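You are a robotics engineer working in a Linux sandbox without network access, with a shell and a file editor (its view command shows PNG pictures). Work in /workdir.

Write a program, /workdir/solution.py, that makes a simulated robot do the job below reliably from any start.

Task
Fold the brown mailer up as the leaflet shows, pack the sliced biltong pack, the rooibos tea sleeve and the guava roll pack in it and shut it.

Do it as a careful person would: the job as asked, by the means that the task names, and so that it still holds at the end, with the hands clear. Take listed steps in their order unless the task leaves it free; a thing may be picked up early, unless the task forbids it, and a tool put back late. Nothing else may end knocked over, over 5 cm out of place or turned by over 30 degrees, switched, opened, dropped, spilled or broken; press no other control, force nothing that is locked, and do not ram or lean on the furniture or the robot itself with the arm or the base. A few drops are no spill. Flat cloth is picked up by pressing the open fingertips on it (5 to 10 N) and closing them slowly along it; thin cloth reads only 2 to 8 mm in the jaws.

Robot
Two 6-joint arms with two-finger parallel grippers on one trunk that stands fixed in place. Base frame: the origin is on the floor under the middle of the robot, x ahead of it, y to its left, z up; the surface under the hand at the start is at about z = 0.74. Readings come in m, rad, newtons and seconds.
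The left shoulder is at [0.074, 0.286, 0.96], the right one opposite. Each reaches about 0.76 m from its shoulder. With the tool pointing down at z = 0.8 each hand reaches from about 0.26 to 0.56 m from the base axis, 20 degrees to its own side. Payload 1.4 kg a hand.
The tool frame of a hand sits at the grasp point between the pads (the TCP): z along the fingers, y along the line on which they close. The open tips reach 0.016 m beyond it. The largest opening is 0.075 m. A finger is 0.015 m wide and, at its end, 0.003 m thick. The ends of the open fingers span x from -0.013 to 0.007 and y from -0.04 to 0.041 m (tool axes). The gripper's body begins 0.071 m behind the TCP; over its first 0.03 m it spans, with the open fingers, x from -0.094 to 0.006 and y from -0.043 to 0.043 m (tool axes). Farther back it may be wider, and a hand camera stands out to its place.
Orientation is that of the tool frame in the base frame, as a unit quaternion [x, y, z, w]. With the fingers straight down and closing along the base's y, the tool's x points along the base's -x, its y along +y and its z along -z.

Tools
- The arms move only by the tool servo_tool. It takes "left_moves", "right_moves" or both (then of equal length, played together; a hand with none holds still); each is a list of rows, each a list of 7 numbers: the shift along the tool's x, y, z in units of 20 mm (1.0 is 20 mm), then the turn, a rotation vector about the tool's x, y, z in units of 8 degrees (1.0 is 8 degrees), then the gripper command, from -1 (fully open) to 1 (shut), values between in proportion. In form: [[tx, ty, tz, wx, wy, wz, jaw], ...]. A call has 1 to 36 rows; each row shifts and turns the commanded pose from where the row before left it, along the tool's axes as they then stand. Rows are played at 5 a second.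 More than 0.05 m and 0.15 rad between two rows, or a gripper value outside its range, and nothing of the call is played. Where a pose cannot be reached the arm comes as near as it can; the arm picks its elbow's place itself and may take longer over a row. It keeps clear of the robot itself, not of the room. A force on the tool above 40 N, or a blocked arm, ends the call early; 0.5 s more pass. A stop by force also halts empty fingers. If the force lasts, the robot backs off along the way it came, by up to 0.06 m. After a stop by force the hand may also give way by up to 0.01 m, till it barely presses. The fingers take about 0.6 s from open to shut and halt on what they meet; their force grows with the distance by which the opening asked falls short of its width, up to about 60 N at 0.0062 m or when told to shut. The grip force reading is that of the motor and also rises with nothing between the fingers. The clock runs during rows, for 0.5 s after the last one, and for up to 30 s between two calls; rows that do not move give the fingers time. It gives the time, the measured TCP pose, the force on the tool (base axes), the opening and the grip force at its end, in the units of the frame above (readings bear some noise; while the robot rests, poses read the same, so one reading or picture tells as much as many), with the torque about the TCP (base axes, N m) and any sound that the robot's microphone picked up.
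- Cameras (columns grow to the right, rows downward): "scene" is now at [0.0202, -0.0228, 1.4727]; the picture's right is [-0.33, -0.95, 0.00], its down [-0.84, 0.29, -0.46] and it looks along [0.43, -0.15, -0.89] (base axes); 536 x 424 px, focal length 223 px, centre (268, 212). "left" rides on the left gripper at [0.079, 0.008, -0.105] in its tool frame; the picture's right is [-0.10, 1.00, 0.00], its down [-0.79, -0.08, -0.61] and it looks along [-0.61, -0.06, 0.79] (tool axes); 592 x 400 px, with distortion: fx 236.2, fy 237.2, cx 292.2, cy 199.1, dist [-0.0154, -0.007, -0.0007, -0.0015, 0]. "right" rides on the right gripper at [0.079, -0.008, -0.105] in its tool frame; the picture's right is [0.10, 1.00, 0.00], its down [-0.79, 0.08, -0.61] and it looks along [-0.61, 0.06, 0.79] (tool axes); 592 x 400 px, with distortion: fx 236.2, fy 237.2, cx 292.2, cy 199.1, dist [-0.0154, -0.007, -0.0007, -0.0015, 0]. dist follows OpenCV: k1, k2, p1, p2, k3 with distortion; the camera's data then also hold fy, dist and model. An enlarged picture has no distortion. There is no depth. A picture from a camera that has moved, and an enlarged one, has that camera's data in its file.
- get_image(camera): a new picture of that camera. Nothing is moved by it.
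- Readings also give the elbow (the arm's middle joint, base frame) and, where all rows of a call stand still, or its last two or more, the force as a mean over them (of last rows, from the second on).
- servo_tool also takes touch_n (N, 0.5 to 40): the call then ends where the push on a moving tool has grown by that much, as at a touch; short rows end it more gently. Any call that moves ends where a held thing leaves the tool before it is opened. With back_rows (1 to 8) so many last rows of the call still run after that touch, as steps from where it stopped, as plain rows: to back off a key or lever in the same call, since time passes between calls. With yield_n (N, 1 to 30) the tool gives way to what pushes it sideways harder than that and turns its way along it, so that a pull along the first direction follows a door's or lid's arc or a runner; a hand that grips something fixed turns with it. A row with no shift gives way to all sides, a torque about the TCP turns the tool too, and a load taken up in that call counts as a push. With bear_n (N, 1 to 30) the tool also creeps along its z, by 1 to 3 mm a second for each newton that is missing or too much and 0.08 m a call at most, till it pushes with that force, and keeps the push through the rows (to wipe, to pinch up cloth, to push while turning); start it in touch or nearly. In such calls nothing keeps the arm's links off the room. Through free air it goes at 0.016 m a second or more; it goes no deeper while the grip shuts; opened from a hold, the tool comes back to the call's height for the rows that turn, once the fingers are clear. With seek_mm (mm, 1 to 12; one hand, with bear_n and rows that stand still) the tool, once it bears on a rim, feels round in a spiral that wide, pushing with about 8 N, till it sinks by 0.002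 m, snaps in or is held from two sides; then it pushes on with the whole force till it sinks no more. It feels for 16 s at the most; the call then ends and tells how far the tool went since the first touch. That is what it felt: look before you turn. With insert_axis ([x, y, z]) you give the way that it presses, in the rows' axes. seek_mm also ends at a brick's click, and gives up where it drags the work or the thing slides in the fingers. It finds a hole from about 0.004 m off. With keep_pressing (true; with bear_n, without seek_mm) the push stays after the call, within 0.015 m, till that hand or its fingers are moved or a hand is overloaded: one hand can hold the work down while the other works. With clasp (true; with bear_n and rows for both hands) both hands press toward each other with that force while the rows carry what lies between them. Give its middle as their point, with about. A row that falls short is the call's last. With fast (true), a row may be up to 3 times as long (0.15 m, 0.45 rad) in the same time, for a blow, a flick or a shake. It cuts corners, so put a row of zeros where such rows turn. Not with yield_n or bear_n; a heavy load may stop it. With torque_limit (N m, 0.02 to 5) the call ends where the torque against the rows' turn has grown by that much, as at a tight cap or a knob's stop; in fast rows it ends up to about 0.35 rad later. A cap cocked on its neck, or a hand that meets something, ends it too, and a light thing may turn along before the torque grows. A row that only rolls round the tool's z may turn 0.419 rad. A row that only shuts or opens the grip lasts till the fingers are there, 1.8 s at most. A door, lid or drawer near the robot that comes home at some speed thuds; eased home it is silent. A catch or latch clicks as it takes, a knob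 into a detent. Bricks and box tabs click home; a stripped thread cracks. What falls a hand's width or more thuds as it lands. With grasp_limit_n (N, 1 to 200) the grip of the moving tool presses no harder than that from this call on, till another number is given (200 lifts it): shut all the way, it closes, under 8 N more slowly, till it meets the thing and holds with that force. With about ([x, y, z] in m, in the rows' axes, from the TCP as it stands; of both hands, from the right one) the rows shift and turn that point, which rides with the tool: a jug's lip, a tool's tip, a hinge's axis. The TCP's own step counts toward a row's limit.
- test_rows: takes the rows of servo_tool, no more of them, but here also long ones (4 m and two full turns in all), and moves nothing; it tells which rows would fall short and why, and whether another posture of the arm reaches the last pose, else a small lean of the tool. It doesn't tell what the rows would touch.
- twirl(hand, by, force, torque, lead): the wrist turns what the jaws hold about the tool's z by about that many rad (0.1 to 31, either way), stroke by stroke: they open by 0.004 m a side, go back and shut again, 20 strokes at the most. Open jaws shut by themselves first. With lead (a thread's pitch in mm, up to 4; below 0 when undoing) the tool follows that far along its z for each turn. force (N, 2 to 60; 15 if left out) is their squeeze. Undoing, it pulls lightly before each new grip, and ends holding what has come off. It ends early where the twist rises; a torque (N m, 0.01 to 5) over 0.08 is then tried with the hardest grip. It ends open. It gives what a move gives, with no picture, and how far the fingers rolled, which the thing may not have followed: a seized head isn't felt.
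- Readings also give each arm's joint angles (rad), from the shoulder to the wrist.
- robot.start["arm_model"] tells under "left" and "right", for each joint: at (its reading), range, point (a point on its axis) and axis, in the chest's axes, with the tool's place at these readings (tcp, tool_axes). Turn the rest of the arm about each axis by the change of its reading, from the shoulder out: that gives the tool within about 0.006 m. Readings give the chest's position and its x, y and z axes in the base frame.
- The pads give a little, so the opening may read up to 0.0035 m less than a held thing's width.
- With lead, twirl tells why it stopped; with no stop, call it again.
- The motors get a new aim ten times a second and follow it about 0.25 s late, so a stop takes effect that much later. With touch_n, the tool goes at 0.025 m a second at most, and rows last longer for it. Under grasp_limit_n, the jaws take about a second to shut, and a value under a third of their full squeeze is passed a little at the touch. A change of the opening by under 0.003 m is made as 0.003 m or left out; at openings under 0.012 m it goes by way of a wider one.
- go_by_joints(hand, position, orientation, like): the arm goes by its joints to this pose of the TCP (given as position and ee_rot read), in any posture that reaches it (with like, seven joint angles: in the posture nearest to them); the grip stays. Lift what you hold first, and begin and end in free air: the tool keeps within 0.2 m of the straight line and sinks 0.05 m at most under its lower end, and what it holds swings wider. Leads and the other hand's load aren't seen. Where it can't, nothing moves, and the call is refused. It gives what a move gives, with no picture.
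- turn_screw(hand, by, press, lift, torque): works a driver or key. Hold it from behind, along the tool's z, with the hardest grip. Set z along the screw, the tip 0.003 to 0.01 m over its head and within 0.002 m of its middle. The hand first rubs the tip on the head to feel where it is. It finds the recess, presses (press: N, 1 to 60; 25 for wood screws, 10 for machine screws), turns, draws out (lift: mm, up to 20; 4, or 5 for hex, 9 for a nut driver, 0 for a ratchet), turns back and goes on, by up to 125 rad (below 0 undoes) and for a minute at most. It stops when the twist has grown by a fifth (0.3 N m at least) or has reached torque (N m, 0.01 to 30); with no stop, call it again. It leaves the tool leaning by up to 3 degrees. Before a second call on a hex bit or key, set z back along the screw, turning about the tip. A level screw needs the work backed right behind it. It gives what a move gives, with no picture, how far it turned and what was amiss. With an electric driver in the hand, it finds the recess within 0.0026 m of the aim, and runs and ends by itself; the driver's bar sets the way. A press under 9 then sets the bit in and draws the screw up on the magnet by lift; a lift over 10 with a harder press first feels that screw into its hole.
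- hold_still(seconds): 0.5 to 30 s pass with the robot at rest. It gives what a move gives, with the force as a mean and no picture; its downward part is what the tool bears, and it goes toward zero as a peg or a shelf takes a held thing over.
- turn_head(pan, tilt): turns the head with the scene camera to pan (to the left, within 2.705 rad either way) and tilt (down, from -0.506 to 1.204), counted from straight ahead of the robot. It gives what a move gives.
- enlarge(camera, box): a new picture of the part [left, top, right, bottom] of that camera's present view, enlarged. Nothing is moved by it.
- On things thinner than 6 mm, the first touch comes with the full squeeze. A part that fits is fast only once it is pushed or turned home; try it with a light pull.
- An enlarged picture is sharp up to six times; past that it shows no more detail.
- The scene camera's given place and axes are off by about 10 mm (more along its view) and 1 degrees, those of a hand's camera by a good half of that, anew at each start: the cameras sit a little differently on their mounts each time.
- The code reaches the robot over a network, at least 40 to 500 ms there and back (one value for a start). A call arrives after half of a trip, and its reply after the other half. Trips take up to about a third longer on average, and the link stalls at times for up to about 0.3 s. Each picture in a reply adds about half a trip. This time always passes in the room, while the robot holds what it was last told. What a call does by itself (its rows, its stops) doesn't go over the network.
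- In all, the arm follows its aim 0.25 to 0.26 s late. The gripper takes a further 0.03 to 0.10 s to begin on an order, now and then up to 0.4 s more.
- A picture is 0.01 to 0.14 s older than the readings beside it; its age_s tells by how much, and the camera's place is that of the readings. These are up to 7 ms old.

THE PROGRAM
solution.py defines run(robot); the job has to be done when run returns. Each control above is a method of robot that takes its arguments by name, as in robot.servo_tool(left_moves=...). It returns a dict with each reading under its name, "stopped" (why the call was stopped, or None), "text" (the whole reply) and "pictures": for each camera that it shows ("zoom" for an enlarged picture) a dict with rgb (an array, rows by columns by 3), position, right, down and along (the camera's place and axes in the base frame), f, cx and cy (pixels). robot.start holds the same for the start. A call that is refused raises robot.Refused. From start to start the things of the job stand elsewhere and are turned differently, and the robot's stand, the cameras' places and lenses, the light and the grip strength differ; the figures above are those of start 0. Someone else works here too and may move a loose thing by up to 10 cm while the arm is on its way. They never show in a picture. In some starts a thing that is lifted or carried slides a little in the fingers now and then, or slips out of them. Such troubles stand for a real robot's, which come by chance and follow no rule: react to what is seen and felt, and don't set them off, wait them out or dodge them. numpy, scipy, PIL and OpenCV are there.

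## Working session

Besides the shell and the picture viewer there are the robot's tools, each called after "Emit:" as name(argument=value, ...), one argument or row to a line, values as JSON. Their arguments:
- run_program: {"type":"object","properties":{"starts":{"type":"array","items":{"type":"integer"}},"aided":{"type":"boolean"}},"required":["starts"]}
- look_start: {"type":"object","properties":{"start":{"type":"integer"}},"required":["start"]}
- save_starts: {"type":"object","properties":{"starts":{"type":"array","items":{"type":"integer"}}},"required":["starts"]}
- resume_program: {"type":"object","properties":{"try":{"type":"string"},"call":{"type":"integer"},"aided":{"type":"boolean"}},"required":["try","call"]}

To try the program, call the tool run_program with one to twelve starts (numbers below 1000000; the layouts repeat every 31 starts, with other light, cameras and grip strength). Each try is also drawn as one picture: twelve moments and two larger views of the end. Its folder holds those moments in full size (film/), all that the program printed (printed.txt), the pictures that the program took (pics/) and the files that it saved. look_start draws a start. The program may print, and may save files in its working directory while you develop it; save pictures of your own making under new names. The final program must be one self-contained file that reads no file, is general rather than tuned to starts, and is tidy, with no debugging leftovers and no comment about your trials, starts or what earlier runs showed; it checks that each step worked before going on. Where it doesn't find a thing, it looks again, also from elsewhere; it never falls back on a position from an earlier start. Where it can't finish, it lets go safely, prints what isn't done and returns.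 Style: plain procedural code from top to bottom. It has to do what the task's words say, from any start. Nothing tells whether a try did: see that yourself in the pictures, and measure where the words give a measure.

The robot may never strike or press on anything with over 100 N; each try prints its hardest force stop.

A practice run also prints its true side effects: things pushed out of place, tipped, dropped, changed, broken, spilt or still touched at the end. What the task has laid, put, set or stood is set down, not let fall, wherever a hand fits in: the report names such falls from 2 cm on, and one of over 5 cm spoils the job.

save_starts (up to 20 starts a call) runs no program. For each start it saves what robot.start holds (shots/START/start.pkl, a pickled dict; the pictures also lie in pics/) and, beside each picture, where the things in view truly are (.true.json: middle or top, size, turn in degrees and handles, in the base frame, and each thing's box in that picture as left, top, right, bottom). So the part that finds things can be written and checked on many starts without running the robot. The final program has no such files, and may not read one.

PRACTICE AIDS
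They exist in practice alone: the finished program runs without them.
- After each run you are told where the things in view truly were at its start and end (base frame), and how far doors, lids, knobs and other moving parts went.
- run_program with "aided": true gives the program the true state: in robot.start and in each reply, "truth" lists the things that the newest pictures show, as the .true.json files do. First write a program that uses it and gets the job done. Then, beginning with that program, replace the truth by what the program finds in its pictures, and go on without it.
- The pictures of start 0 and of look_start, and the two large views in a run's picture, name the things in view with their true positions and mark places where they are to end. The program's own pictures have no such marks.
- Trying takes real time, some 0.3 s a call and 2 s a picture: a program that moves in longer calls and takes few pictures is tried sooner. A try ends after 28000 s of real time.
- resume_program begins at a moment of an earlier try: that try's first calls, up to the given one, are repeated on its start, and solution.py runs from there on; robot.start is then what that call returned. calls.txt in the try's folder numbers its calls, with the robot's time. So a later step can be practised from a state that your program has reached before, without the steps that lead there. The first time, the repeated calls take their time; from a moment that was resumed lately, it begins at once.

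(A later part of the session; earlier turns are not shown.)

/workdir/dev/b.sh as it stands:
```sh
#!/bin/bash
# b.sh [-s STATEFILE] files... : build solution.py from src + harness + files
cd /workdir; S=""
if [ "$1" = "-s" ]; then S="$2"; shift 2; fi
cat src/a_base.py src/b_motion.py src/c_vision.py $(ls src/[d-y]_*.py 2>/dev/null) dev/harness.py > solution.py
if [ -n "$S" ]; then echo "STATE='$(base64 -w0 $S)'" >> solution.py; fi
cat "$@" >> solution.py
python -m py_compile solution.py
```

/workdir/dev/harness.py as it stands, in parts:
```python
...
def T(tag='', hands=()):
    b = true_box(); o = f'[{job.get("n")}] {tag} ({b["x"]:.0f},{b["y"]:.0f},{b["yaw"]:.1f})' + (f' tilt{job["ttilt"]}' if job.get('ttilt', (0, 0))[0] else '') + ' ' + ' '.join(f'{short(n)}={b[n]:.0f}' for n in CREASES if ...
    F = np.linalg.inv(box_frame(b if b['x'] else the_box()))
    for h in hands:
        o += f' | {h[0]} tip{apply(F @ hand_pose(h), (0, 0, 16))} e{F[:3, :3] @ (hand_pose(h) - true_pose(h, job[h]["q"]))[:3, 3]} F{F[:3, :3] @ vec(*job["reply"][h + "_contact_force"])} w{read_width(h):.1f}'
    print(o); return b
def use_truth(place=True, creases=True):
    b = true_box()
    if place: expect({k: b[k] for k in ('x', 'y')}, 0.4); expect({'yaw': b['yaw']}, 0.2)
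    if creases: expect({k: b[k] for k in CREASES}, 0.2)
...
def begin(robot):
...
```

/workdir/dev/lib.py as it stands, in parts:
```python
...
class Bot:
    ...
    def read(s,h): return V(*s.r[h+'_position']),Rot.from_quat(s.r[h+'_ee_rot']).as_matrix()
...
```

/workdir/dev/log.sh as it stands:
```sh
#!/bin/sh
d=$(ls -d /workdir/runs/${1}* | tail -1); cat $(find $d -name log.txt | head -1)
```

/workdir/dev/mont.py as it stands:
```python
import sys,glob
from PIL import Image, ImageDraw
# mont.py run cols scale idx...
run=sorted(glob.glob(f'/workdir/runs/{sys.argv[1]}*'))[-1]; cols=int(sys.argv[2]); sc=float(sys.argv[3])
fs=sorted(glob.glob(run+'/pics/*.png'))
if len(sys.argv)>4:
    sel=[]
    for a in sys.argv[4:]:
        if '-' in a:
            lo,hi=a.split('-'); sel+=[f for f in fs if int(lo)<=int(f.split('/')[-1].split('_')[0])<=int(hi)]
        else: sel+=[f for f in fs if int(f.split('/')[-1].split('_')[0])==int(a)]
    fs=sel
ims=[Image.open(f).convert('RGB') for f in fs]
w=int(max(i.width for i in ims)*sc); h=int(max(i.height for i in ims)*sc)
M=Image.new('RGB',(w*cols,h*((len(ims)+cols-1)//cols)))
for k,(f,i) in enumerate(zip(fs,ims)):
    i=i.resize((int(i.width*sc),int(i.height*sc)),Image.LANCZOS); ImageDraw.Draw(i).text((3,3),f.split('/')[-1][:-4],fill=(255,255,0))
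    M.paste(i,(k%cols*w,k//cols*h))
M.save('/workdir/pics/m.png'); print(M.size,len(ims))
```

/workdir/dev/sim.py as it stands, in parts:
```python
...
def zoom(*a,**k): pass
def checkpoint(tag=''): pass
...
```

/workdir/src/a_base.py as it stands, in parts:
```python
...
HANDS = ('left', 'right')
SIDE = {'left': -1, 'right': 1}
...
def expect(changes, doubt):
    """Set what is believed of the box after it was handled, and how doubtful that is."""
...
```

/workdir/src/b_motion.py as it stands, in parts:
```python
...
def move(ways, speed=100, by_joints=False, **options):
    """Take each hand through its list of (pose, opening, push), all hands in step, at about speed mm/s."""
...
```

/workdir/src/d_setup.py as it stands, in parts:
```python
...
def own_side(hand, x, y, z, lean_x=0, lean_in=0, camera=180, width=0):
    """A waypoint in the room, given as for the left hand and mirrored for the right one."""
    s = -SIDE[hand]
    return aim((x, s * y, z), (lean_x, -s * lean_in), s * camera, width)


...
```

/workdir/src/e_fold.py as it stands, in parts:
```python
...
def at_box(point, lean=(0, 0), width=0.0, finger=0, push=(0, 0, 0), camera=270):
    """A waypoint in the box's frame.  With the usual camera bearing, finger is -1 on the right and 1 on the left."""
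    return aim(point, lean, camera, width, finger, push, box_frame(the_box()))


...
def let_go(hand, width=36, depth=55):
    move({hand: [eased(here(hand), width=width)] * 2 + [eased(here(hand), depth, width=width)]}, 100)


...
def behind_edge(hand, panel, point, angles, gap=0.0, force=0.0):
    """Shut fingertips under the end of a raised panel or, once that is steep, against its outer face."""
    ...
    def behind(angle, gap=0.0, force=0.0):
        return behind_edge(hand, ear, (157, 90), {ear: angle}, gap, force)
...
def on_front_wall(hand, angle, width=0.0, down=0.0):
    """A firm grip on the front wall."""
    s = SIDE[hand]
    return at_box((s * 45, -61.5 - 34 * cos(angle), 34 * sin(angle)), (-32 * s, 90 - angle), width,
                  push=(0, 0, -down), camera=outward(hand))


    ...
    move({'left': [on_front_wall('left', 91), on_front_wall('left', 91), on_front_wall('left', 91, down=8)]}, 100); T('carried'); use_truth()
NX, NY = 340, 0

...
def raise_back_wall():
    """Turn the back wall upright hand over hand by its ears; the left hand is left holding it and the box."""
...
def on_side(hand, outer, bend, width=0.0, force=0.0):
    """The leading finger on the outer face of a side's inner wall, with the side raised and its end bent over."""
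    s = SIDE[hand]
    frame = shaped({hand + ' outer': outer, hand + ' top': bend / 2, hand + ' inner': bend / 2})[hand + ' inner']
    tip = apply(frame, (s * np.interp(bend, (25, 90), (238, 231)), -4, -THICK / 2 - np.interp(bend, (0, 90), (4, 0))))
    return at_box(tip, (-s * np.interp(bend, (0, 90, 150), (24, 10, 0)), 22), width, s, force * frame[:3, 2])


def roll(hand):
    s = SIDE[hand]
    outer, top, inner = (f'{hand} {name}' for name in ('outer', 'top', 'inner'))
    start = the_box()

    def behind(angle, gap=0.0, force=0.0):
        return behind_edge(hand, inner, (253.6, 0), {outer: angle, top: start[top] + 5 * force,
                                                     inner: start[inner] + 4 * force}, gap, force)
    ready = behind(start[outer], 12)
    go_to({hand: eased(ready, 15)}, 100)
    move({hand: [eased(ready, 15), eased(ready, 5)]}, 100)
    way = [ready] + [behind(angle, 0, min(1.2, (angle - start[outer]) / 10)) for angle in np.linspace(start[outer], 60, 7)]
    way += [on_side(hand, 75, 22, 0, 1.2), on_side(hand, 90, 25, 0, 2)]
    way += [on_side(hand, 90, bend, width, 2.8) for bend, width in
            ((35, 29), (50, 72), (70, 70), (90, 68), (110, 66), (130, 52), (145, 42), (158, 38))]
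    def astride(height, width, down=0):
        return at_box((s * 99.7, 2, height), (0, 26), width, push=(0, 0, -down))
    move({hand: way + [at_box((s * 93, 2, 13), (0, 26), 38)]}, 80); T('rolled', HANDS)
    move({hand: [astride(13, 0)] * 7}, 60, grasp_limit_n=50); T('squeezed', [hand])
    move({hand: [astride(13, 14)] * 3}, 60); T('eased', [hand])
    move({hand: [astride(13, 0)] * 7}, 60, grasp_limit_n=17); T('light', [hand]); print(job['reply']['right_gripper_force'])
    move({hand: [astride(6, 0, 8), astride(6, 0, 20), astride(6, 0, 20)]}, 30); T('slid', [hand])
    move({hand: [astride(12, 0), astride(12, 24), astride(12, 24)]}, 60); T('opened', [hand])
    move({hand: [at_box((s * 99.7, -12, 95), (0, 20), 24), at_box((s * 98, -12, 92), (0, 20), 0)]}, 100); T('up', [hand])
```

```bash
cd /workdir && python - <<'E'
import re
p='src/e_fold.py'; t=open(p).read()
i=t.index("    def astride(")
t=t[:i]+'''    move({hand: way + [at_box((s * 93, 2, 13), (0, 27), 38)]}, 80); T('rolled', HANDS)
    move({hand: [astride(hand, 13, 0)] * 7}, 60, grasp_limit_n=50); T('squeezed', [hand])
    move({hand: [astride(hand, 13, 14)] * 3}, 60)
    move({hand: [astride(hand, 13, 0)] * 7}, 60, grasp_limit_n=17); T('light', [hand])
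    move({hand: [astride(hand, 6, 0, 8), astride(hand, 6, 0, 20), astride(hand, 6, 0, 20)]}, 30); T('slid', [hand])
    move({hand: [astride(hand, 7, 0, 10)]}, 60)
    expect({outer: 90, top: 83, inner: 97}, 1)


def astride(hand, height, width, down=0):
    """One finger on either face of a rolled side; low down, the palm bears on the side's top."""
    return at_box((SIDE[hand] * 99.7, 2, height), (0, 27), width, push=(0, 0, -down))


def fold_sides():
    roll('right')
    let_go('left'); T('left off', HANDS); checkpoint(); use_truth()
    roll('left'); checkpoint()
    move({hand: [astride(hand, 12, 0), astride(hand, 12, 24), astride(hand, 12, 24)] for hand in HANDS}, 60)

    def on_top(hand, height, width=0, down=0):
        return at_box((SIDE[hand] * 97.5, -12, height), (0, 20), width, push=(0, 0, -down))
    move({hand: [on_top(hand, 95, 24), on_top(hand, 92), on_top(hand, 92), on_top(hand, 78), on_top(hand, 76, 0, 20)]
          for hand in HANDS}, 80, grasp_limit_n=200); T('tops', HANDS)
    move({hand: [on_top(hand, 78), on_top(hand, 110)] for hand in HANDS}, 100); T('free', HANDS)
'''
open(p,'w').write(t)
E
cat > dev/h5.py <<'E'
def run(robot):
    begin(robot); use_truth()
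    fold_sides()
    move({h: [own_side(h, 300, 230, 160)] for h in HANDS}, 200); T('away')
    zoom((0,0,80),60)
    checkpoint()
E
dev/b.sh -s runs/039_start29/state093.pkl dev/h5.py
```

```text
(no output)
```

Emit:
resume_program(
  try="039_start29",
  call=93,
  aided=true,
)

```text
start 29: the program ran to its end; ended at 298 s after 22 calls; force stops 0; side effects: home parcel right side is still touched; home parcel right inner is still touched; home parcel left roll is still touched; home parcel left inner is still touched; home parcel lid is still touched; home parcel right dust is still touched; picture: runs/052_start29/film.png
truly, at the start (base frame, m): brown mailer middle [0.405, -0.014, 0.741], turned -89.0 degrees; sliced biltong pack middle [0.619, 0.365, 0.748], turned -82.0 degrees; brown mailer inside top [0.409, -0.014, 0.743], turned -89.0 degrees; rooibos tea sleeve middle [0.627, -0.298, 0.749], turned 152.0 degrees; guava roll pack middle [0.371, -0.407, 0.748], turned -63.0 degrees; brown mailer left front ear middle [0.306, 0.111, 0.741], turned to -0.0 degrees (shut 90.0, open 0.0); brown mailer left outer wall middle [0.402, 0.126, 0.741], turned to 0.0 degrees (shut 90.0, open 0.0); brown mailer left wall top middle [0.401, 0.165, 0.741], turned to 0.0 degrees (shut 90.0, open 0.0); brown mailer right front ear middle [0.312, -0.144, 0.741], turned to -0.0 degrees (shut 90.0, open 0.0); brown mailer front wall middle [0.308, -0.017, 0.741], turned to 0.0 degrees (shut 90.0, open 0.0); brown mailer left inner wall middle [0.4, 0.205, 0.741], turned to 0.0 degrees (shut 90.0, open 0.0); brown mailer right outer wall middle [0.409, -0.154, 0.741], turned to -0.0 degrees (shut 90.0, open 0.0); brown mailer right wall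 top middle [0.41, -0.194, 0.741], turned to 0.0 degrees (shut 90.0, open 0.0); brown mailer left back ear middle [0.499, 0.116, 0.741], turned to 0.0 degrees (shut 90.0, open 0.0); brown mailer right inner wall middle [0.411, -0.233, 0.741], turned to 0.0 degrees (shut 90.0, open 0.0); brown mailer back wall middle [0.504, -0.012, 0.741], turned to -0.0 degrees (shut 90.0, open 0.0)
truly, at the end (base frame, m): brown mailer middle [0.325, -0.058, 0.898], turned -95.0 degrees; sliced biltong pack middle [0.619, 0.365, 0.748], turned -82.0 degrees; brown mailer inside top [0.329, -0.059, 0.898], turned -95.0 degrees; rooibos tea sleeve middle [0.627, -0.298, 0.749], turned 152.0 degrees; guava roll pack middle [0.371, -0.407, 0.748], turned -63.0 degrees; brown mailer right outer wall middle [0.325, -0.166, 0.918], turned to 89.6 degrees (shut 90.0, open 0.0); brown mailer right inner wall middle [0.325, -0.16, 0.921], turned to 98.5 degrees (shut 90.0, open 0.0); brown mailer left wall top middle [0.334, 0.117, 0.897], turned to 63.1 degrees (shut 90.0, open 0.0); brown mailer left inner wall middle [0.343, 0.139, 0.929], turned to 7.4 degrees (shut 90.0, open 0.0); brown mailer right front ear middle [0.291, -0.161, 0.927], turned to 89.5 degrees (shut 90.0, open 0.0); brown mailer right back ear middle [0.361, -0.165, 0.911], turned to 89.5 degrees (shut 90.0, open 0.0); brown mailer right wall top middle [0.333, -0.169, 0.954], turned to 81.8 degrees (shut 90.0, open 0.0); brown mailer left outer wall middle [0.334, 0.079, 0.904], turned to -23.3 degrees (shut 90.0, open 0.0); brown mailer left front ear middle [0.309, 0.037, 0.956], turned to 87.6 degrees (shut 90.0, open 0.0); brown mailer left back ear middle [0.378, 0.033, 0.939], turned to 89.4 degrees (shut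 90.0, open 0.0); brown mailer front wall middle [0.273, -0.061, 0.948], turned to 88.3 degrees (shut 90.0, open 0.0)
truly, parts that move: brown mailer left front ear turns from 90 (shut) to 0 (open) degrees: -0 at the start, -0 to 88.4 on the way, 87.6 at the end; brown mailer left outer wall turns from 90 (shut) to 0 (open) degrees: 0 at the start, -24.3 to 33.5 on the way, -23.3 at the end; brown mailer left wall top turns from 90 (shut) to 0 (open) degrees: 0 at the start, 0 to 103.3 on the way, 63.1 at the end; brown mailer right front ear turns from 90 (shut) to 0 (open) degrees: -0 at the start, -0 to 90 on the way, 89.5 at the end; brown mailer front wall turns from 90 (shut) to 0 (open) degrees: 0 at the start, 0 to 88.5 on the way, 88.3 at the end; brown mailer left inner wall turns from 90 (shut) to 0 (open) degrees: 0 at the start, 0 to 10.1 on the way, 7.4 at the end; brown mailer right outer wall turns from 90 (shut) to 0 (open) degrees: -0 at the start, -0 to 90.3 on the way, 89.6 at the end; brown mailer right wall top turns from 90 (shut) to 0 (open) degrees: 0 at the start, 0 to 98 on the way, 81.8 at the end
```

```bash
cd /workdir && dev/log.sh 052; ls runs/052*/pics | tail -3
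```

```text
[96] rolled (350,-6,-89.8) front=88 back=89 lid=-6 Lt=14 Li=2 Lfe=88 Lbe=90 Ro=89 Rt=98 Ri=56 Rfe=90 Rbe=90 | l tip[-99.4  33.8  34.4] e[ 1.4 -5.5  4.6] F[-1.1 -2.  12.7] w2.1 | r tip[87.   4.7 17.3] e[-5.6  2.5  4.2] F[-0.1  1.4  2. ] w37.7
[97] squeezed (350,-5,-90.0) front=88 back=89 lid=-6 Lt=14 Li=2 Lfe=88 Lbe=91 Ro=90 Rt=79 Ri=102 Rfe=90 Rbe=90 | r tip[99.8  4.3 17.1] e[-0.8  1.6  4. ] F[-1.5  1.   1.2] w8.6
[99] light (350,-5,-90.0) front=88 back=89 lid=-6 Lt=14 Li=2 Lfe=88 Lbe=91 Ro=90 Rt=80 Ri=101 Rfe=90 Rbe=90 | r tip[99.6  4.2 17.1] e[-1.   1.5  4. ] F[0.3 0.8 0.5] w8.8
  ![100] None ['heard: click, click']
[100] slid (350,-5,-90.0) front=88 back=89 lid=-6 Lt=14 Li=2 Lfe=88 Lbe=91 Ro=90 Rt=81 Ri=100 Rfe=90 Rbe=90 | r tip[105.2   3.3  13.1] e[4.4 0.6 7. ] F[ 3.2 -6.9 30.7] w9.1
[102] left off (350,-5,-90.3) front=88 back=89 lid=-6 Lt=14 Li=2 Lfe=88 Lbe=90 Ro=90 Rt=81 Ri=99 Rfe=90 Rbe=90 | l tip[-99.2   4.   76.2] e[ 0.8 -1.4  2.4] F[ 1.1  2.2 -1.7] w35.6 | r tip[101.3   6.3  15.4] e[0.7 3.  8.2] F[ 2.4 -7.4 16.3] w8.8
== checkpoint 102  t=266
  ![105] stopped in row 33 (left hand): the held thing left the tool; the commanded pose is now the measured one []
[105] rolled (351,-5,-89.5) front=88 back=88 lid=-2 Lo=21 Lt=78 Li=10 Lfe=88 Lbe=90 Ro=90 Rt=81 Ri=99 Rfe=90 Rbe=90 | l tip[-156.3  -12.1   31.4] e[0. 0. 0.] F[-0.3  0.   0.6] w38.2 | r tip[101.1   5.5  15. ] e[0. 0. 0.] F[0.7 0.9 0. ] w8.8
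[106] squeezed (351,-21,-88.6) front=88 back=88 lid=-2 Lt=99 Li=6 Lfe=88 Lbe=90 Ro=90 Rt=82 Ri=99 Rfe=90 Rbe=90 | l tip[-171.5  -13.9    8.5] e[-52.7 -17.2  -4.4] F[-7.5  0.8  9.5] w2.3
[108] light (351,-22,-88.9) front=88 back=88 lid=-2 Lt=103 Lfe=88 Lbe=90 Ro=90 Rt=82 Ri=99 Rfe=90 Rbe=90 | l tip[-171.   -13.5    8.9] e[-51.1 -16.5  -4. ] F[-7.5 -0.3  8.6] w2.6
  ![109] None ["left hand out of reach, approached as far as the arm can: row 7 (row 7: the arm would meet the robot's body; short by 0.007 m and 0.017 rad)"]
[109] slid (351,-22,-88.9) front=88 back=88 lid=-2 Lt=103 Lfe=88 Lbe=90 Ro=90 Rt=82 Ri=99 Rfe=90 Rbe=90 | l tip[-171.3  -15.5    6.7] e[0. 0. 0.] F[-6.7 -1.8 29.9] w2.6
  ![110] None ["left hand out of reach, approached as far as the arm can: row 1 (row 1: the arm would meet the robot's body; short by 0.009 m and 0.035 rad)"]
== checkpoint 110  t=288
[112] tops (301,-55,-89.9) tilt(9, 20) front=88 back=85 lid=-2 Lo=8 Lt=92 Lfe=88 Lbe=89 Ro=90 Rt=86 Ri=94 Rfe=90 Rbe=90 | l tip[-172.3  -18.    13.5] e[-24.4 -52.3 -61.7] F[-8.6  0.5  7.9] w2.1 | r tip[94.8  3.8 48. ] e[ 44.8 -30.7 -27.7] F[ 8.7 -0.   7.8] w8.6
[113] free (321,-59,-90.4) tilt(13, 64) front=88 back=85 lid=-2 Lo=34 Lt=68 Lfe=88 Lbe=89 Ro=90 Rt=83 Ri=97 Rfe=90 Rbe=90 | l tip[-167.   -14.7   72.7] e[-15.9 -29.1 -36.7] F[-5.2 -1.  -0.3] w2.1 | r tip[ 89.6   1.8 100. ] e[ 43.5 -14.  -10. ] F[ 5.1  0.1 -3.3] w8.6
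[114] away (326,-58,-94.8) tilt(16, 157) front=88 back=85 lid=-2 Lo=-24 Lt=65 Li=7 Lfe=88 Lbe=89 Ro=90 Rt=82 Ri=98 Rfe=90 Rbe=90
== checkpoint 115  t=297
151_zoom.json
151_zoom.png
```

```bash
cd /workdir && ls runs/052*/film runs/052*/pics | head -70; python dev/mont.py 052 3 0.7 129-137
```

```text
runs/052_start29/film:
00_240s.png
01_240s.png
02_255s.png
03_255s.png
04_255s.png
05_270s.png
06_270s.png
07_285s.png
08_285s.png
09_285s.png
10_298s.png
11_298s.png

runs/052_start29/pics:
151_zoom.json
151_zoom.pngTraceback (most recent call last):
  File "/workdir/dev/mont.py", line 14, in <module>
    w=int(max(i.width for i in ims)*sc); h=int(max(i.height for i in ims)*sc)
          ~~~^^^^^^^^^^^^^^^^^^^^^^
ValueError: max() iterable argument is empty
```

View /workdir/runs/052_start29/film.png

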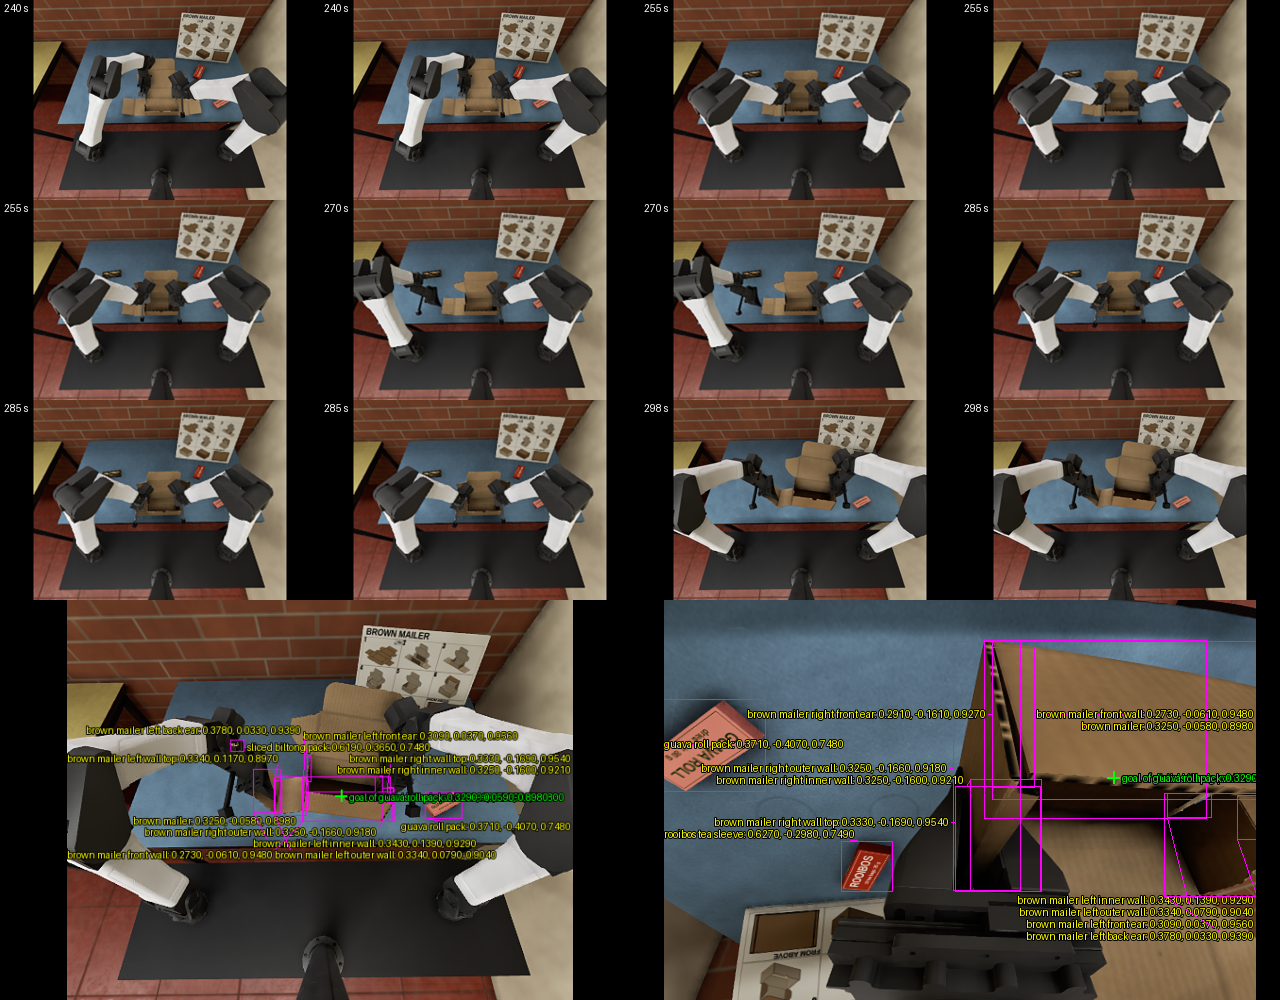

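```bash
cd /workdir && cat >> dev/harness.py <<'E'
def stepwise():
    """play every multi-waypoint move one waypoint at a time, with a report"""
    global move
    whole = move
    def move(ways, *a, **k):
        n = max(map(len, ways.values())); ok = True
        if n < 4 or k.get('grasp_limit_n'): return whole(ways, *a, **k)
        for i in range(n):
            ok = whole({h: [w[min(i, len(w) - 1)]] for h, w in ways.items()}, *a, **k); T(f'.{i}', list(ways))
            if not ok: break
        return ok
E
cat > dev/h5.py <<'E'
def run(robot):
    begin(robot); use_truth(); T('start', HANDS); stepwise()
    roll('left')
E
dev/b.sh -s runs/052_start29/state102.pkl dev/h5.py
```

```text
(no output)
```

Emit:
resume_program(
  try="052_start29",
  call=102,
  aided=true,
)

```text
start 29: the program ran to its end; ended at 303 s after 26 calls; force stops 0; side effects: home parcel right side is still touched; home parcel right inner is still touched; home parcel left side is still touched; home parcel left inner is still touched; picture: runs/053_start29/film.png
truly, at the start (base frame, m): brown mailer middle [0.405, -0.014, 0.741], turned -89.0 degrees; sliced biltong pack middle [0.619, 0.365, 0.748], turned -82.0 degrees; brown mailer inside top [0.409, -0.014, 0.743], turned -89.0 degrees; rooibos tea sleeve middle [0.627, -0.298, 0.749], turned 152.0 degrees; guava roll pack middle [0.371, -0.407, 0.748], turned -63.0 degrees; brown mailer left front ear middle [0.306, 0.111, 0.741], turned to -0.0 degrees (shut 90.0, open 0.0); brown mailer left outer wall middle [0.402, 0.126, 0.741], turned to 0.0 degrees (shut 90.0, open 0.0); brown mailer left wall top middle [0.401, 0.165, 0.741], turned to 0.0 degrees (shut 90.0, open 0.0); brown mailer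 right front ear middle [0.312, -0.144, 0.741], turned to -0.0 degrees (shut 90.0, open 0.0); brown mailer front wall middle [0.308, -0.017, 0.741], turned to 0.0 degrees (shut 90.0, open 0.0); brown mailer left inner wall middle [0.4, 0.205, 0.741], turned to 0.0 degrees (shut 90.0, open 0.0); brown mailer right outer wall middle [0.409, -0.154, 0.741], turned to -0.0 degrees (shut 90.0, open 0.0); brown mailer right wall top middle [0.41, -0.194, 0.741], turned to 0.0 degrees (shut 90.0, open 0.0); brown mailer left back ear middle [0.499, 0.116, 0.741], turned to 0.0 degrees (shut 90.0, open 0.0); brown mailer right inner wall middle [0.411, -0.233, 0.741], turned to 0.0 degrees (shut 90.0, open 0.0); brown mailer back wall middle [0.504, -0.012, 0.741], turned to -0.0 degrees (shut 90.0, open 0.0)
truly, at the end (base frame, m): brown mailer middle [0.353, -0.005, 0.741], turned -90.0 degrees; sliced biltong pack middle [0.619, 0.365, 0.748], turned -82.0 degrees; brown mailer inside top [0.357, -0.004, 0.743], turned -90.0 degrees; rooibos tea sleeve middle [0.627, -0.298, 0.749], turned 152.0 degrees; guava roll pack middle [0.371, -0.407, 0.748], turned -63.0 degrees; brown mailer right outer wall middle [0.353, -0.108, 0.778], turned to 90.0 degrees (shut 90.0, open 0.0); brown mailer right inner wall middle [0.353, -0.101, 0.779], turned to 98.9 degrees (shut 90.0, open 0.0); brown mailer left outer wall middle [0.352, 0.099, 0.778], turned to 90.3 degrees (shut 90.0, open 0.0); brown mailer left inner wall middle [0.352, 0.092, 0.78], turned to 100.1 degrees (shut 90.0, open 0.0); brown mailer left front ear middle [0.318, 0.095, 0.777], turned to 89.9 degrees (shut 90.0, open 0.0); brown mailer right front ear middle [0.319, -0.105, 0.777], turned to 89.6 degrees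 (shut 90.0, open 0.0); brown mailer right back ear middle [0.388, -0.104, 0.777], turned to 89.6 degrees (shut 90.0, open 0.0); brown mailer left back ear middle [0.387, 0.096, 0.777], turned to 89.9 degrees (shut 90.0, open 0.0); brown mailer right wall top middle [0.353, -0.104, 0.815], turned to 81.5 degrees (shut 90.0, open 0.0); brown mailer left wall top middle [0.352, 0.095, 0.815], turned to 80.2 degrees (shut 90.0, open 0.0); brown mailer front wall middle [0.29, -0.005, 0.778], turned to 88.6 degrees (shut 90.0, open 0.0)
truly, parts that move: brown mailer left front ear turns from 90 (shut) to 0 (open) degrees: -0 at the start, -0 to 90 on the way, 89.9 at the end; brown mailer left outer wall turns from 90 (shut) to 0 (open) degrees: 0 at the start, 0 to 90.3 on the way, 90.3 at the end; brown mailer left wall top turns from 90 (shut) to 0 (open) degrees: 0 at the start, 0 to 98.3 on the way, 80.2 at the end; brown mailer right front ear turns from 90 (shut) to 0 (open) degrees: -0 at the start, -0 to 89.9 on the way, 89.6 at the end; brown mailer front wall turns from 90 (shut) to 0 (open) degrees: 0 at the start, 0 to 88.6 on the way, 88.6 at the end; brown mailer left inner wall turns from 90 (shut) to 0 (open) degrees: 0 at the start, 0 to 110.9 on the way, 100.1 at the end; brown mailer right outer wall turns from 90 (shut) to 0 (open) degrees: -0 at the start, -0 to 90.3 on the way, 90 at the end; brown mailer right wall top turns from 90 (shut) to 0 (open) degrees: 0 at the start, 0 to 98 on the way, 81.5 at the end
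```

```bash
cd /workdir && dev/log.sh 053 | sed 's/Ro=90 Rt=8. Ri=.. Rfe=90 Rbe=90//; s/front=88//'
```

```text
[102] start (350,-5,-90.3)  back=89 lid=-6 Lt=14 Li=2 Lfe=88 Lbe=90  | l tip[-99.3   4.   76.4] e[ 0.8 -1.4  2.6] F[ 0.4  2.4 -0.8] w35.6 | r tip[101.3   6.3  15.4] e[0.7 3.  8.3] F[ 2.2 -6.3 16.1] w8.8
[105] .0 (351,-4,-90.3)  back=88 lid=-2 Lt=14 Li=2 Lfe=88 Lbe=90  | l tip[-254.6   -4.3    6.4] e[ 2.5 -3.3  1.3] F[-0.3  0.2  0.6] w0.0
[106] .1 (351,-4,-90.3)  back=88 lid=-2 Lt=14 Li=3 Lfe=88 Lbe=90  | l tip[-245.5   -5.2   12.6] e[ 1.8 -4.2  0.7] F[-2.2  1.3 -0.1] w0.0
[107] .2 (351,-4,-90.3)  back=88 lid=-2 Lo=6 Lt=27 Li=10 Lfe=88 Lbe=90  | l tip[-230.6   -2.4   50. ] e[ 4.4 -1.6  3.7] F[-3.6  2.1 -0.2] w0.0
[108] .3 (351,-4,-90.3)  back=88 lid=-2 Lo=13 Lt=31 Li=12 Lfe=88 Lbe=90  | l tip[-215.9   -1.4   76.8] e[ 5.3 -0.6  6.6] F[-1.   3.3 -0.9] w0.0
[109] .4 (351,-4,-90.1)  back=88 lid=-2 Lo=21 Lt=34 Li=13 Lfe=88 Lbe=90  | l tip[-200.3   -1.4   94.4] e[ 5.2 -1.4  4.9] F[-1.2  1.4 -1.5] w0.0
[110] .5 (351,-4,-90.1) tilt(1, 1)  back=88 lid=-2 Lo=30 Lt=34 Li=13 Lfe=88 Lbe=90  | l tip[-184.3   -3.6  109.2] e[ 4.  -3.3  4. ] F[-2.2 -0.4 -2.8] w0.0
[111] .6 (351,-4,-90.0)  back=88 lid=-2 Lo=40 Lt=33 Li=12 Lfe=88 Lbe=90  | l tip[-166.    -2.7  121.2] e[ 2.9 -2.8  3.3] F[-1.3 -0.3 -1.1] w0.0
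[112] .7 (351,-4,-90.0)  back=88 lid=-2 Lo=52 Lt=31 Li=12 Lfe=88 Lbe=90  | l tip[-145.    -2.9  131. ] e[ 2.7 -2.8  4.1] F[-3.  -2.4 -0.8] w0.0
[113] .8 (351,-4,-90.0)  back=88 lid=-2 Lo=64 Lt=31 Li=12 Lfe=88 Lbe=90  | l tip[-116.3   -4.2  136.8] e[ 3.  -0.1  2.9] F[-1.8  0.8 -0.1] w0.0
[114] .9 (351,-4,-90.0)  back=88 lid=-2 Lo=82 Lt=30 Li=11 Lfe=89 Lbe=90  | l tip[-77.1  -4.8 135.6] e[ 4.3 -0.4  2.8] F[-2.7 -2.1 -0.4] w0.0
[115] .10 (351,-4,-90.0)  back=88 lid=-2 Lo=90 Lt=28 Li=10 Lfe=90 Lbe=90  | l tip[-77.1  -4.5 127.6] e[ 8.7 -0.9  4.6] F[-0.5  1.   1.8] w29.1
[116] .11 (351,-4,-90.0)  back=88 lid=-2 Lo=90 Lt=37 Li=14 Lfe=90 Lbe=90  | l tip[-86.6  -3.5 112.2] e[ 9.  -1.   5.2] F[1.4 1.1 2.7] w71.8
[117] .12 (351,-4,-90.0)  back=88 lid=-2 Lo=90 Lt=50 Li=16 Lfe=90 Lbe=90  | l tip[-79.5  -4.5  95.8] e[ 6.3 -1.5  4.1] F[-2.  -2.4  1.7] w68.9
[118] .13 (351,-4,-90.0)  back=88 lid=-2 Lo=87 Lt=74 Li=16 Lfe=89 Lbe=90  | l tip[-78.5  -5.1  76.9] e[ 4.3 -1.7  1.8] F[-2.4 -1.8  1.2] w68.9
[119] .14 (351,-4,-90.0)  back=88 lid=-2 Lo=82 Lt=85 Li=24 Lfe=89 Lbe=90  | l tip[-84.2  -5.7  63.8] e[-0.2 -1.9  4.1] F[-2.1 -1.1  4.5] w65.8
[120] .15 (351,-4,-90.0)  back=88 lid=-2 Lo=87 Lt=82 Li=49 Lfe=89 Lbe=89  | l tip[-88.6  -5.7  49.1] e[-3.9 -1.5  2.8] F[-1.3 -0.7  1.8] w52.0
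[121] .16 (352,-3,-89.7)  back=88 lid=-2 Lo=89 Lt=93 Li=52 Lfe=89 Lbe=89  | l tip[-90.3  -6.1  39.5] e[-3.  -1.2  1.6] F[-0.6 -2.   1.4] w42.1
[122] .17 (352,-3,-89.7)  back=88 lid=-2 Lo=89 Lt=98 Li=56 Lfe=90 Lbe=90  | l tip[-96.   -5.1  34.2] e[-1.5 -0.3  2.1] F[0.7 0.1 2.1] w38.2
[123] .18 (352,-3,-89.6)  back=88 lid=-2 Lo=89 Lt=98 Li=56 Lfe=90 Lbe=90  | l tip[-85.7   0.5  18.9] e[ 5.2 -0.7  5.8] F[-0.9 -0.5  2.7] w38.2
[123] rolled (352,-3,-89.6)  back=88 lid=-2 Lo=89 Lt=98 Li=56 Lfe=90 Lbe=90  | l tip[-85.7   0.5  18.9] e[ 5.2 -0.7  5.8] F[-0.9 -0.5  2.7] w38.2 | r tip[102.4   5.4  15.4] e[-0.2  5.2  8.2] F[ 2.  -4.9 15.2] w8.8
[124] squeezed (353,-4,-89.7)  back=88 lid=-2 Lo=90 Lt=69 Li=111 Lfe=90 Lbe=90  | l tip[-99.2   0.5  19.4] e[-0.4  0.2  6.3] F[-0.5  0.   2.1] w8.6
[126] light (353,-4,-89.7)  back=88 lid=-2 Lo=90 Lt=69 Li=111 Lfe=90 Lbe=90  | l tip[-99.1   0.7  18.8] e[-0.3  0.4  5.7] F[-0.4  0.6  0.7] w9.1
  ![127] None ["left hand out of reach, approached as far as the arm can: row 7 (row 7: the arm would meet the robot's body; short by 0.01 m and 0.035 rad)", 'heard: click, click']
[127] slid (353,-5,-89.7)  back=88 lid=-2 Lo=90 Lt=80 Li=100 Lfe=90 Lbe=90  | l tip[-99.7  -1.4  12.2] e[0. 0. 0.] F[-2.  -1.6 18.1] w9.4
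  ![128] None ["left hand out of reach, approached as far as the arm can: row 1 (row 1: the arm would meet the robot's body; short by 0.024 m and 0.07 rad)"]
```

```bash
cd /workdir && python - <<'E'
import re
p='src/e_fold.py'; t=open(p).read()
t=t.replace('''        return behind_edge(hand, inner, (253.6, 0), {outer: angle, top: start[top] + 5 * force,
                                                     inner: start[inner] + 4 * force}, gap, force)''',
'''        return behind_edge(hand, inner, (253.6 - 3 * force, 0), {outer: angle, top: start[top] + 14 * force,
                                                                 inner: start[inner] + 8 * force}, gap, force)''')
t=t.replace('''    way = [ready] + [behind(angle, 0, min(1.2, (angle - start[outer]) / 10)) for angle in np.linspace(start[outer], 60, 7)]
    way += [on_side(hand, 75, 22, 0, 1.2), on_side(hand, 90, 25, 0, 2)]
    way += [on_side(hand, 90, bend, width, 2.8) for bend, width in
            ((35, 29), (50, 72),''','''    way = [ready, behind(start[outer]), behind(start[outer] + 1, 0, 0.6)]
    way += [behind(angle, 0, 1.2) for angle in np.linspace(start[outer] + 6, 56, 6)]
    way += [on_side(hand, 70, 42, 0, 1.2), on_side(hand, 90, 40, 0, 1.6)]
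    way += [on_side(hand, 90, bend, width, 2.8) for bend, width in
            ((42, 29), (52, 72),''')
t=t.replace("np.interp(bend, (25, 90), (238, 231))","np.interp(bend, (40, 90), (235, 231))")
t=t.replace("NX, NY = 340, 0","NX, NY = 368, 0")
open(p,'w').write(t)
E
cat > dev/h5.py <<'E'
def run(robot):
    begin(robot); use_truth()
    expect({'x': NX, 'y': NY, 'yaw': -90}, 3)
    move({'left': [on_front_wall('left', 91), on_front_wall('left', 91), on_front_wall('left', 91, down=8)]}, 100); T('carried'); use_truth()
    raise_back_wall(); T('back up', HANDS); checkpoint(); use_truth()
    fold_sides()
    move({h: [own_side(h, 300, 230, 160)] for h in HANDS}, 200); T('away')
    zoom((0,0,80),60)
    checkpoint()
E
dev/b.sh -s runs/039_start29/state085.pkl dev/h5.py
```

```text
(no output)
```

Emit:
resume_program(
  try="039_start29",
  call=85,
  aided=true,
)

```text
start 29: the program ran to its end; ended at 299 s after 32 calls; force stops 0; side effects: home parcel right side is still touched; home parcel right inner is still touched; home parcel left inner is still touched; picture: runs/054_start29/film.png
truly, at the start (base frame, m): brown mailer middle [0.405, -0.014, 0.741], turned -89.0 degrees; sliced biltong pack middle [0.619, 0.365, 0.748], turned -82.0 degrees; brown mailer inside top [0.409, -0.014, 0.743], turned -89.0 degrees; rooibos tea sleeve middle [0.627, -0.298, 0.749], turned 152.0 degrees; guava roll pack middle [0.371, -0.407, 0.748], turned -63.0 degrees; brown mailer left front ear middle [0.306, 0.111, 0.741], turned to -0.0 degrees (shut 90.0, open 0.0); brown mailer left outer wall middle [0.402, 0.126, 0.741], turned to 0.0 degrees (shut 90.0, open 0.0); brown mailer left wall top middle [0.401, 0.165, 0.741], turned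 to 0.0 degrees (shut 90.0, open 0.0); brown mailer right front ear middle [0.312, -0.144, 0.741], turned to -0.0 degrees (shut 90.0, open 0.0); brown mailer front wall middle [0.308, -0.017, 0.741], turned to 0.0 degrees (shut 90.0, open 0.0); brown mailer left inner wall middle [0.4, 0.205, 0.741], turned to 0.0 degrees (shut 90.0, open 0.0); brown mailer right outer wall middle [0.409, -0.154, 0.741], turned to -0.0 degrees (shut 90.0, open 0.0); brown mailer right wall top middle [0.41, -0.194, 0.741], turned to 0.0 degrees (shut 90.0, open 0.0); brown mailer left back ear middle [0.499, 0.116, 0.741], turned to 0.0 degrees (shut 90.0, open 0.0); brown mailer right inner wall middle [0.411, -0.233, 0.741], turned to 0.0 degrees (shut 90.0, open 0.0); brown mailer back wall middle [0.504, -0.012, 0.741], turned to -0.0 degrees (shut 90.0, open 0.0)
truly, at the end (base frame, m): brown mailer middle [0.327, -0.055, 0.908], turned -96.0 degrees; sliced biltong pack middle [0.619, 0.365, 0.748], turned -82.0 degrees; rooibos tea sleeve middle [0.627, -0.298, 0.749], turned 152.0 degrees; guava roll pack middle [0.371, -0.407, 0.748], turned -63.0 degrees; brown mailer right outer wall middle [0.332, -0.164, 0.92], turned to 89.8 degrees (shut 90.0, open 0.0); brown mailer right inner wall middle [0.333, -0.158, 0.924], turned to 105.8 degrees (shut 90.0, open 0.0); brown mailer right front ear middle [0.302, -0.16, 0.934], turned to 89.6 degrees (shut 90.0, open 0.0); brown mailer left inner wall middle [0.352, 0.138, 0.954], turned to 25.5 degrees (shut 90.0, open 0.0); brown mailer left wall top middle [0.336, 0.121, 0.923], turned to 46.0 degrees (shut 90.0, open 0.0); brown mailer right wall top middle [0.349, -0.169, 0.954], turned to 74.4 degrees (shut 90.0, open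 0.0); brown mailer right back ear middle [0.367, -0.161, 0.905], turned to 89.5 degrees (shut 90.0, open 0.0); brown mailer left outer wall middle [0.336, 0.082, 0.924], turned to -18.1 degrees (shut 90.0, open 0.0); brown mailer left front ear middle [0.323, 0.036, 0.973], turned to 88.1 degrees (shut 90.0, open 0.0); brown mailer front wall middle [0.288, -0.063, 0.967], turned to 91.0 degrees (shut 90.0, open 0.0); brown mailer left back ear middle [0.388, 0.034, 0.943], turned to 89.4 degrees (shut 90.0, open 0.0); brown mailer back wall middle [0.401, -0.064, 0.91], turned to 83.3 degrees (shut 90.0, open 0.0)
truly, parts that move: brown mailer left front ear turns from 90 (shut) to 0 (open) degrees: -0 at the start, -56.2 to 172 on the way, 88.1 at the end; brown mailer left outer wall turns from 90 (shut) to 0 (open) degrees: 0 at the start, -18.2 to 48 on the way, -18.1 at the end; brown mailer left wall top turns from 90 (shut) to 0 (open) degrees: 0 at the start, 0 to 105.1 on the way, 46 at the end; brown mailer right front ear turns from 90 (shut) to 0 (open) degrees: -0 at the start, -44.9 to 170.1 on the way, 89.6 at the end; brown mailer front wall turns from 90 (shut) to 0 (open) degrees: 0 at the start, 0 to 96.7 on the way, 91 at the end; brown mailer left inner wall turns from 90 (shut) to 0 (open) degrees: 0 at the start, -1.2 to 25.5 on the way, 25.5 at the end; brown mailer right outer wall turns from 90 (shut) to 0 (open) degrees: -0 at the start, -0 to 90.3 on the way, 89.8 at the end; brown mailer right wall top turns from 90 (shut) to 0 (open) degrees: 0 at the start, 0 to 97.7 on the way, 74.4 at the end
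```

```bash
cd /workdir && dev/log.sh 054
```

```text
[86] carried (359,-4,-89.9) tilt(1, 2) front=92 back=12 Lt=14 Li=2 Lfe=88 Lbe=90 Rt=11 Ri=4 Rfe=87 Rbe=90
  IK [87] right -1.9 [ 22.7  65.   34.   89.8   0.8 -22.3]
[88] pinched (359,-5,-90.0) front=92 back=12 Lt=14 Li=2 Lfe=88 Lbe=90 Rt=11 Ri=4 Rfe=87 Rbe=89 | r tip[97.1 94.3 25.8] e[-1.5  1.5 -0. ] F[0.  0.4 0.5] w2.1
[89] turned (359,-5,-90.2) front=92 back=48 Lt=14 Li=2 Lfe=88 Lbe=90 Rt=11 Ri=4 Rfe=87 Rbe=89 | l tip[-46.7 -59.2  37.3] e[ 3.  -6.9  3.3] F[ 0.4 -1.5 13.9] w2.1 | r tip[96.3 76.  40.2] e[-1.9  3.4  0.4] F[-0.3  1.9  2.8] w2.1
[90] left off (359,-5,-90.3) front=92 back=48 Lt=14 Li=2 Lfe=88 Lbe=90 Rt=11 Ri=4 Rfe=87 Rbe=89
[92] pinched (359,-5,-90.3) front=92 back=48 Lt=14 Li=2 Lfe=88 Lbe=91 Rt=11 Ri=4 Rfe=87 Rbe=89 | l tip[-97.8  64.2  45.3] e[ 2.2 -0.2  8.2] F[0.2 1.1 3.7] w2.1
[94] turned (359,-5,-90.3) front=92 back=89 lid=-5 Lt=14 Li=2 Lfe=88 Lbe=91 Rt=11 Ri=4 Rfe=87 Rbe=89 | l tip[-98.3  33.   34.9] e[ 1.8 -6.7  5.2] F[-1.8 -3.  14.9] w2.1 | r tip[100.5  39.7  84.3] e[ 1.9 -0.   0.6] F[-0.4  0.7 -1.1] w35.9
[94] back up (359,-5,-90.3) front=92 back=89 lid=-5 Lt=14 Li=2 Lfe=88 Lbe=91 Rt=11 Ri=4 Rfe=87 Rbe=89 | l tip[-98.3  33.   34.9] e[ 1.8 -6.7  5.2] F[-1.8 -3.  14.9] w2.1 | r tip[100.5  39.7  84.3] e[ 1.9 -0.   0.6] F[-0.4  0.7 -1.1] w35.9
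== checkpoint 94  t=244
[97] rolled (359,-5,-90.3) front=91 back=89 lid=-5 Lt=14 Li=2 Lfe=88 Lbe=91 Ro=89 Rt=98 Ri=56 Rfe=90 Rbe=90 | l tip[-98.5  33.3  34.7] e[ 1.6 -6.4  4.9] F[-0.8 -1.8 12.7] w2.1 | r tip[87.8  6.  16.6] e[-4.8  3.7  3.5] F[-0.6  1.4  1.7] w38.0
[98] squeezed (360,-4,-90.7) front=91 back=90 lid=-5 Lt=14 Li=2 Lfe=88 Lbe=91 Ro=90 Rt=69 Ri=111 Rfe=90 Rbe=90 | r tip[100.6   4.9  16.2] e[0.  3.1 3.1] F[-2.1  0.6  0.8] w8.6
[100] light (360,-4,-90.5) front=91 back=90 lid=-5 Lt=14 Li=2 Lfe=88 Lbe=91 Ro=90 Rt=70 Ri=110 Rfe=90 Rbe=90 | r tip[100.6   4.2  15.6] e[0.1 2.5 2.5] F[-0.9  0.6  0.7] w8.6
[101] slid (360,-4,-90.5) front=91 back=90 lid=-5 Lt=14 Li=2 Lfe=88 Lbe=91 Ro=90 Rt=71 Ri=109 Rfe=90 Rbe=90 | r tip[105.    1.9  12.8] e[4.1 0.3 6.8] F[ 2.8 -5.6 29.3] w8.6
[103] left off (360,-4,-90.5) front=91 back=83 lid=-5 Lt=14 Li=2 Lfe=88 Lbe=90 Ro=90 Rt=72 Ri=108 Rfe=90 Rbe=90 | l tip[-99.    5.7  76.6] e[0.  0.3 2.8] F[ 1.   1.8 -1.3] w36.1 | r tip[101.1   3.7  15.7] e[0.4 2.  8.5] F[ 2.6 -3.8 15.1] w8.6
== checkpoint 103  t=268
[107] rolled (360,-4,-90.5) front=91 back=83 Lo=10 Lt=98 Li=10 Lfe=109 Lbe=90 Ro=90 Rt=73 Ri=108 Rfe=90 Rbe=90 | l tip[-150.9   -7.9   17.2] e[-54.5  -9.4   4. ] F[-8.7  1.7 10.9] w38.5 | r tip[101.4   4.2  15.4] e[0.6 2.5 8.2] F[ 1.7 -2.5 13.8] w8.6
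[108] squeezed (361,-13,-89.5) front=91 back=83 Lt=103 Lfe=88 Lbe=90 Ro=90 Rt=73 Ri=107 Rfe=90 Rbe=90 | l tip[-168.9   -8.2   13.3] e[-56.6 -10.8   0.1] F[-9.2  0.5  1.6] w2.1
[110] light (361,-15,-89.5) front=91 back=83 Lt=103 Lfe=88 Lbe=90 Ro=90 Rt=74 Ri=106 Rfe=90 Rbe=90 | l tip[-170.    -8.9   12.8] e[-55.9 -11.4  -0.4] F[-7.2  1.3  0.2] w2.6
[111] slid (361,-15,-89.5) front=91 back=83 Lt=105 Lfe=88 Lbe=90 Ro=90 Rt=74 Ri=106 Rfe=90 Rbe=90 | l tip[-170.4  -11.8    8.4] e[-56.1 -14.3   2.2] F[-6.8 -0.8 29.6] w2.6
== checkpoint 112  t=291
[114] tops (317,-33,-89.5) tilt(19, 24) front=91 back=83 Lo=10 Lt=93 Li=2 Lfe=88 Lbe=89 Ro=90 Rt=79 Ri=102 Rfe=90 Rbe=90 | l tip[-170.5   -3.1   45.2] e[-41.4 -34.3 -30.5] F[-6.2  1.4  1.4] w2.1 | r tip[99.2  6.2 45.4] e[ 29.4 -21.9 -30.2] F[ 8.9 -1.   7.2] w9.1
[115] free (333,-42,-89.4) tilt(17, 68) front=91 back=83 Lo=48 Lt=58 Lfe=88 Lbe=89 Ro=90 Rt=76 Ri=104 Rfe=90 Rbe=90 | l tip[-156.3    6.4  110.7] e[-19.6 -10.5   0.8] F[-2.2  1.2  1.2] w2.1 | r tip[ 92.1   3.5 100.1] e[30.7 -9.7 -9.9] F[ 2.9 -0.  -3.2] w8.6
[116] away (327,-55,-94.8) tilt(29, 167) front=91 back=83 Lo=-18 Lt=47 Li=26 Lfe=88 Lbe=89 Ro=90 Rt=74 Ri=106 Rfe=90 Rbe=90
== checkpoint 117  t=299
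```

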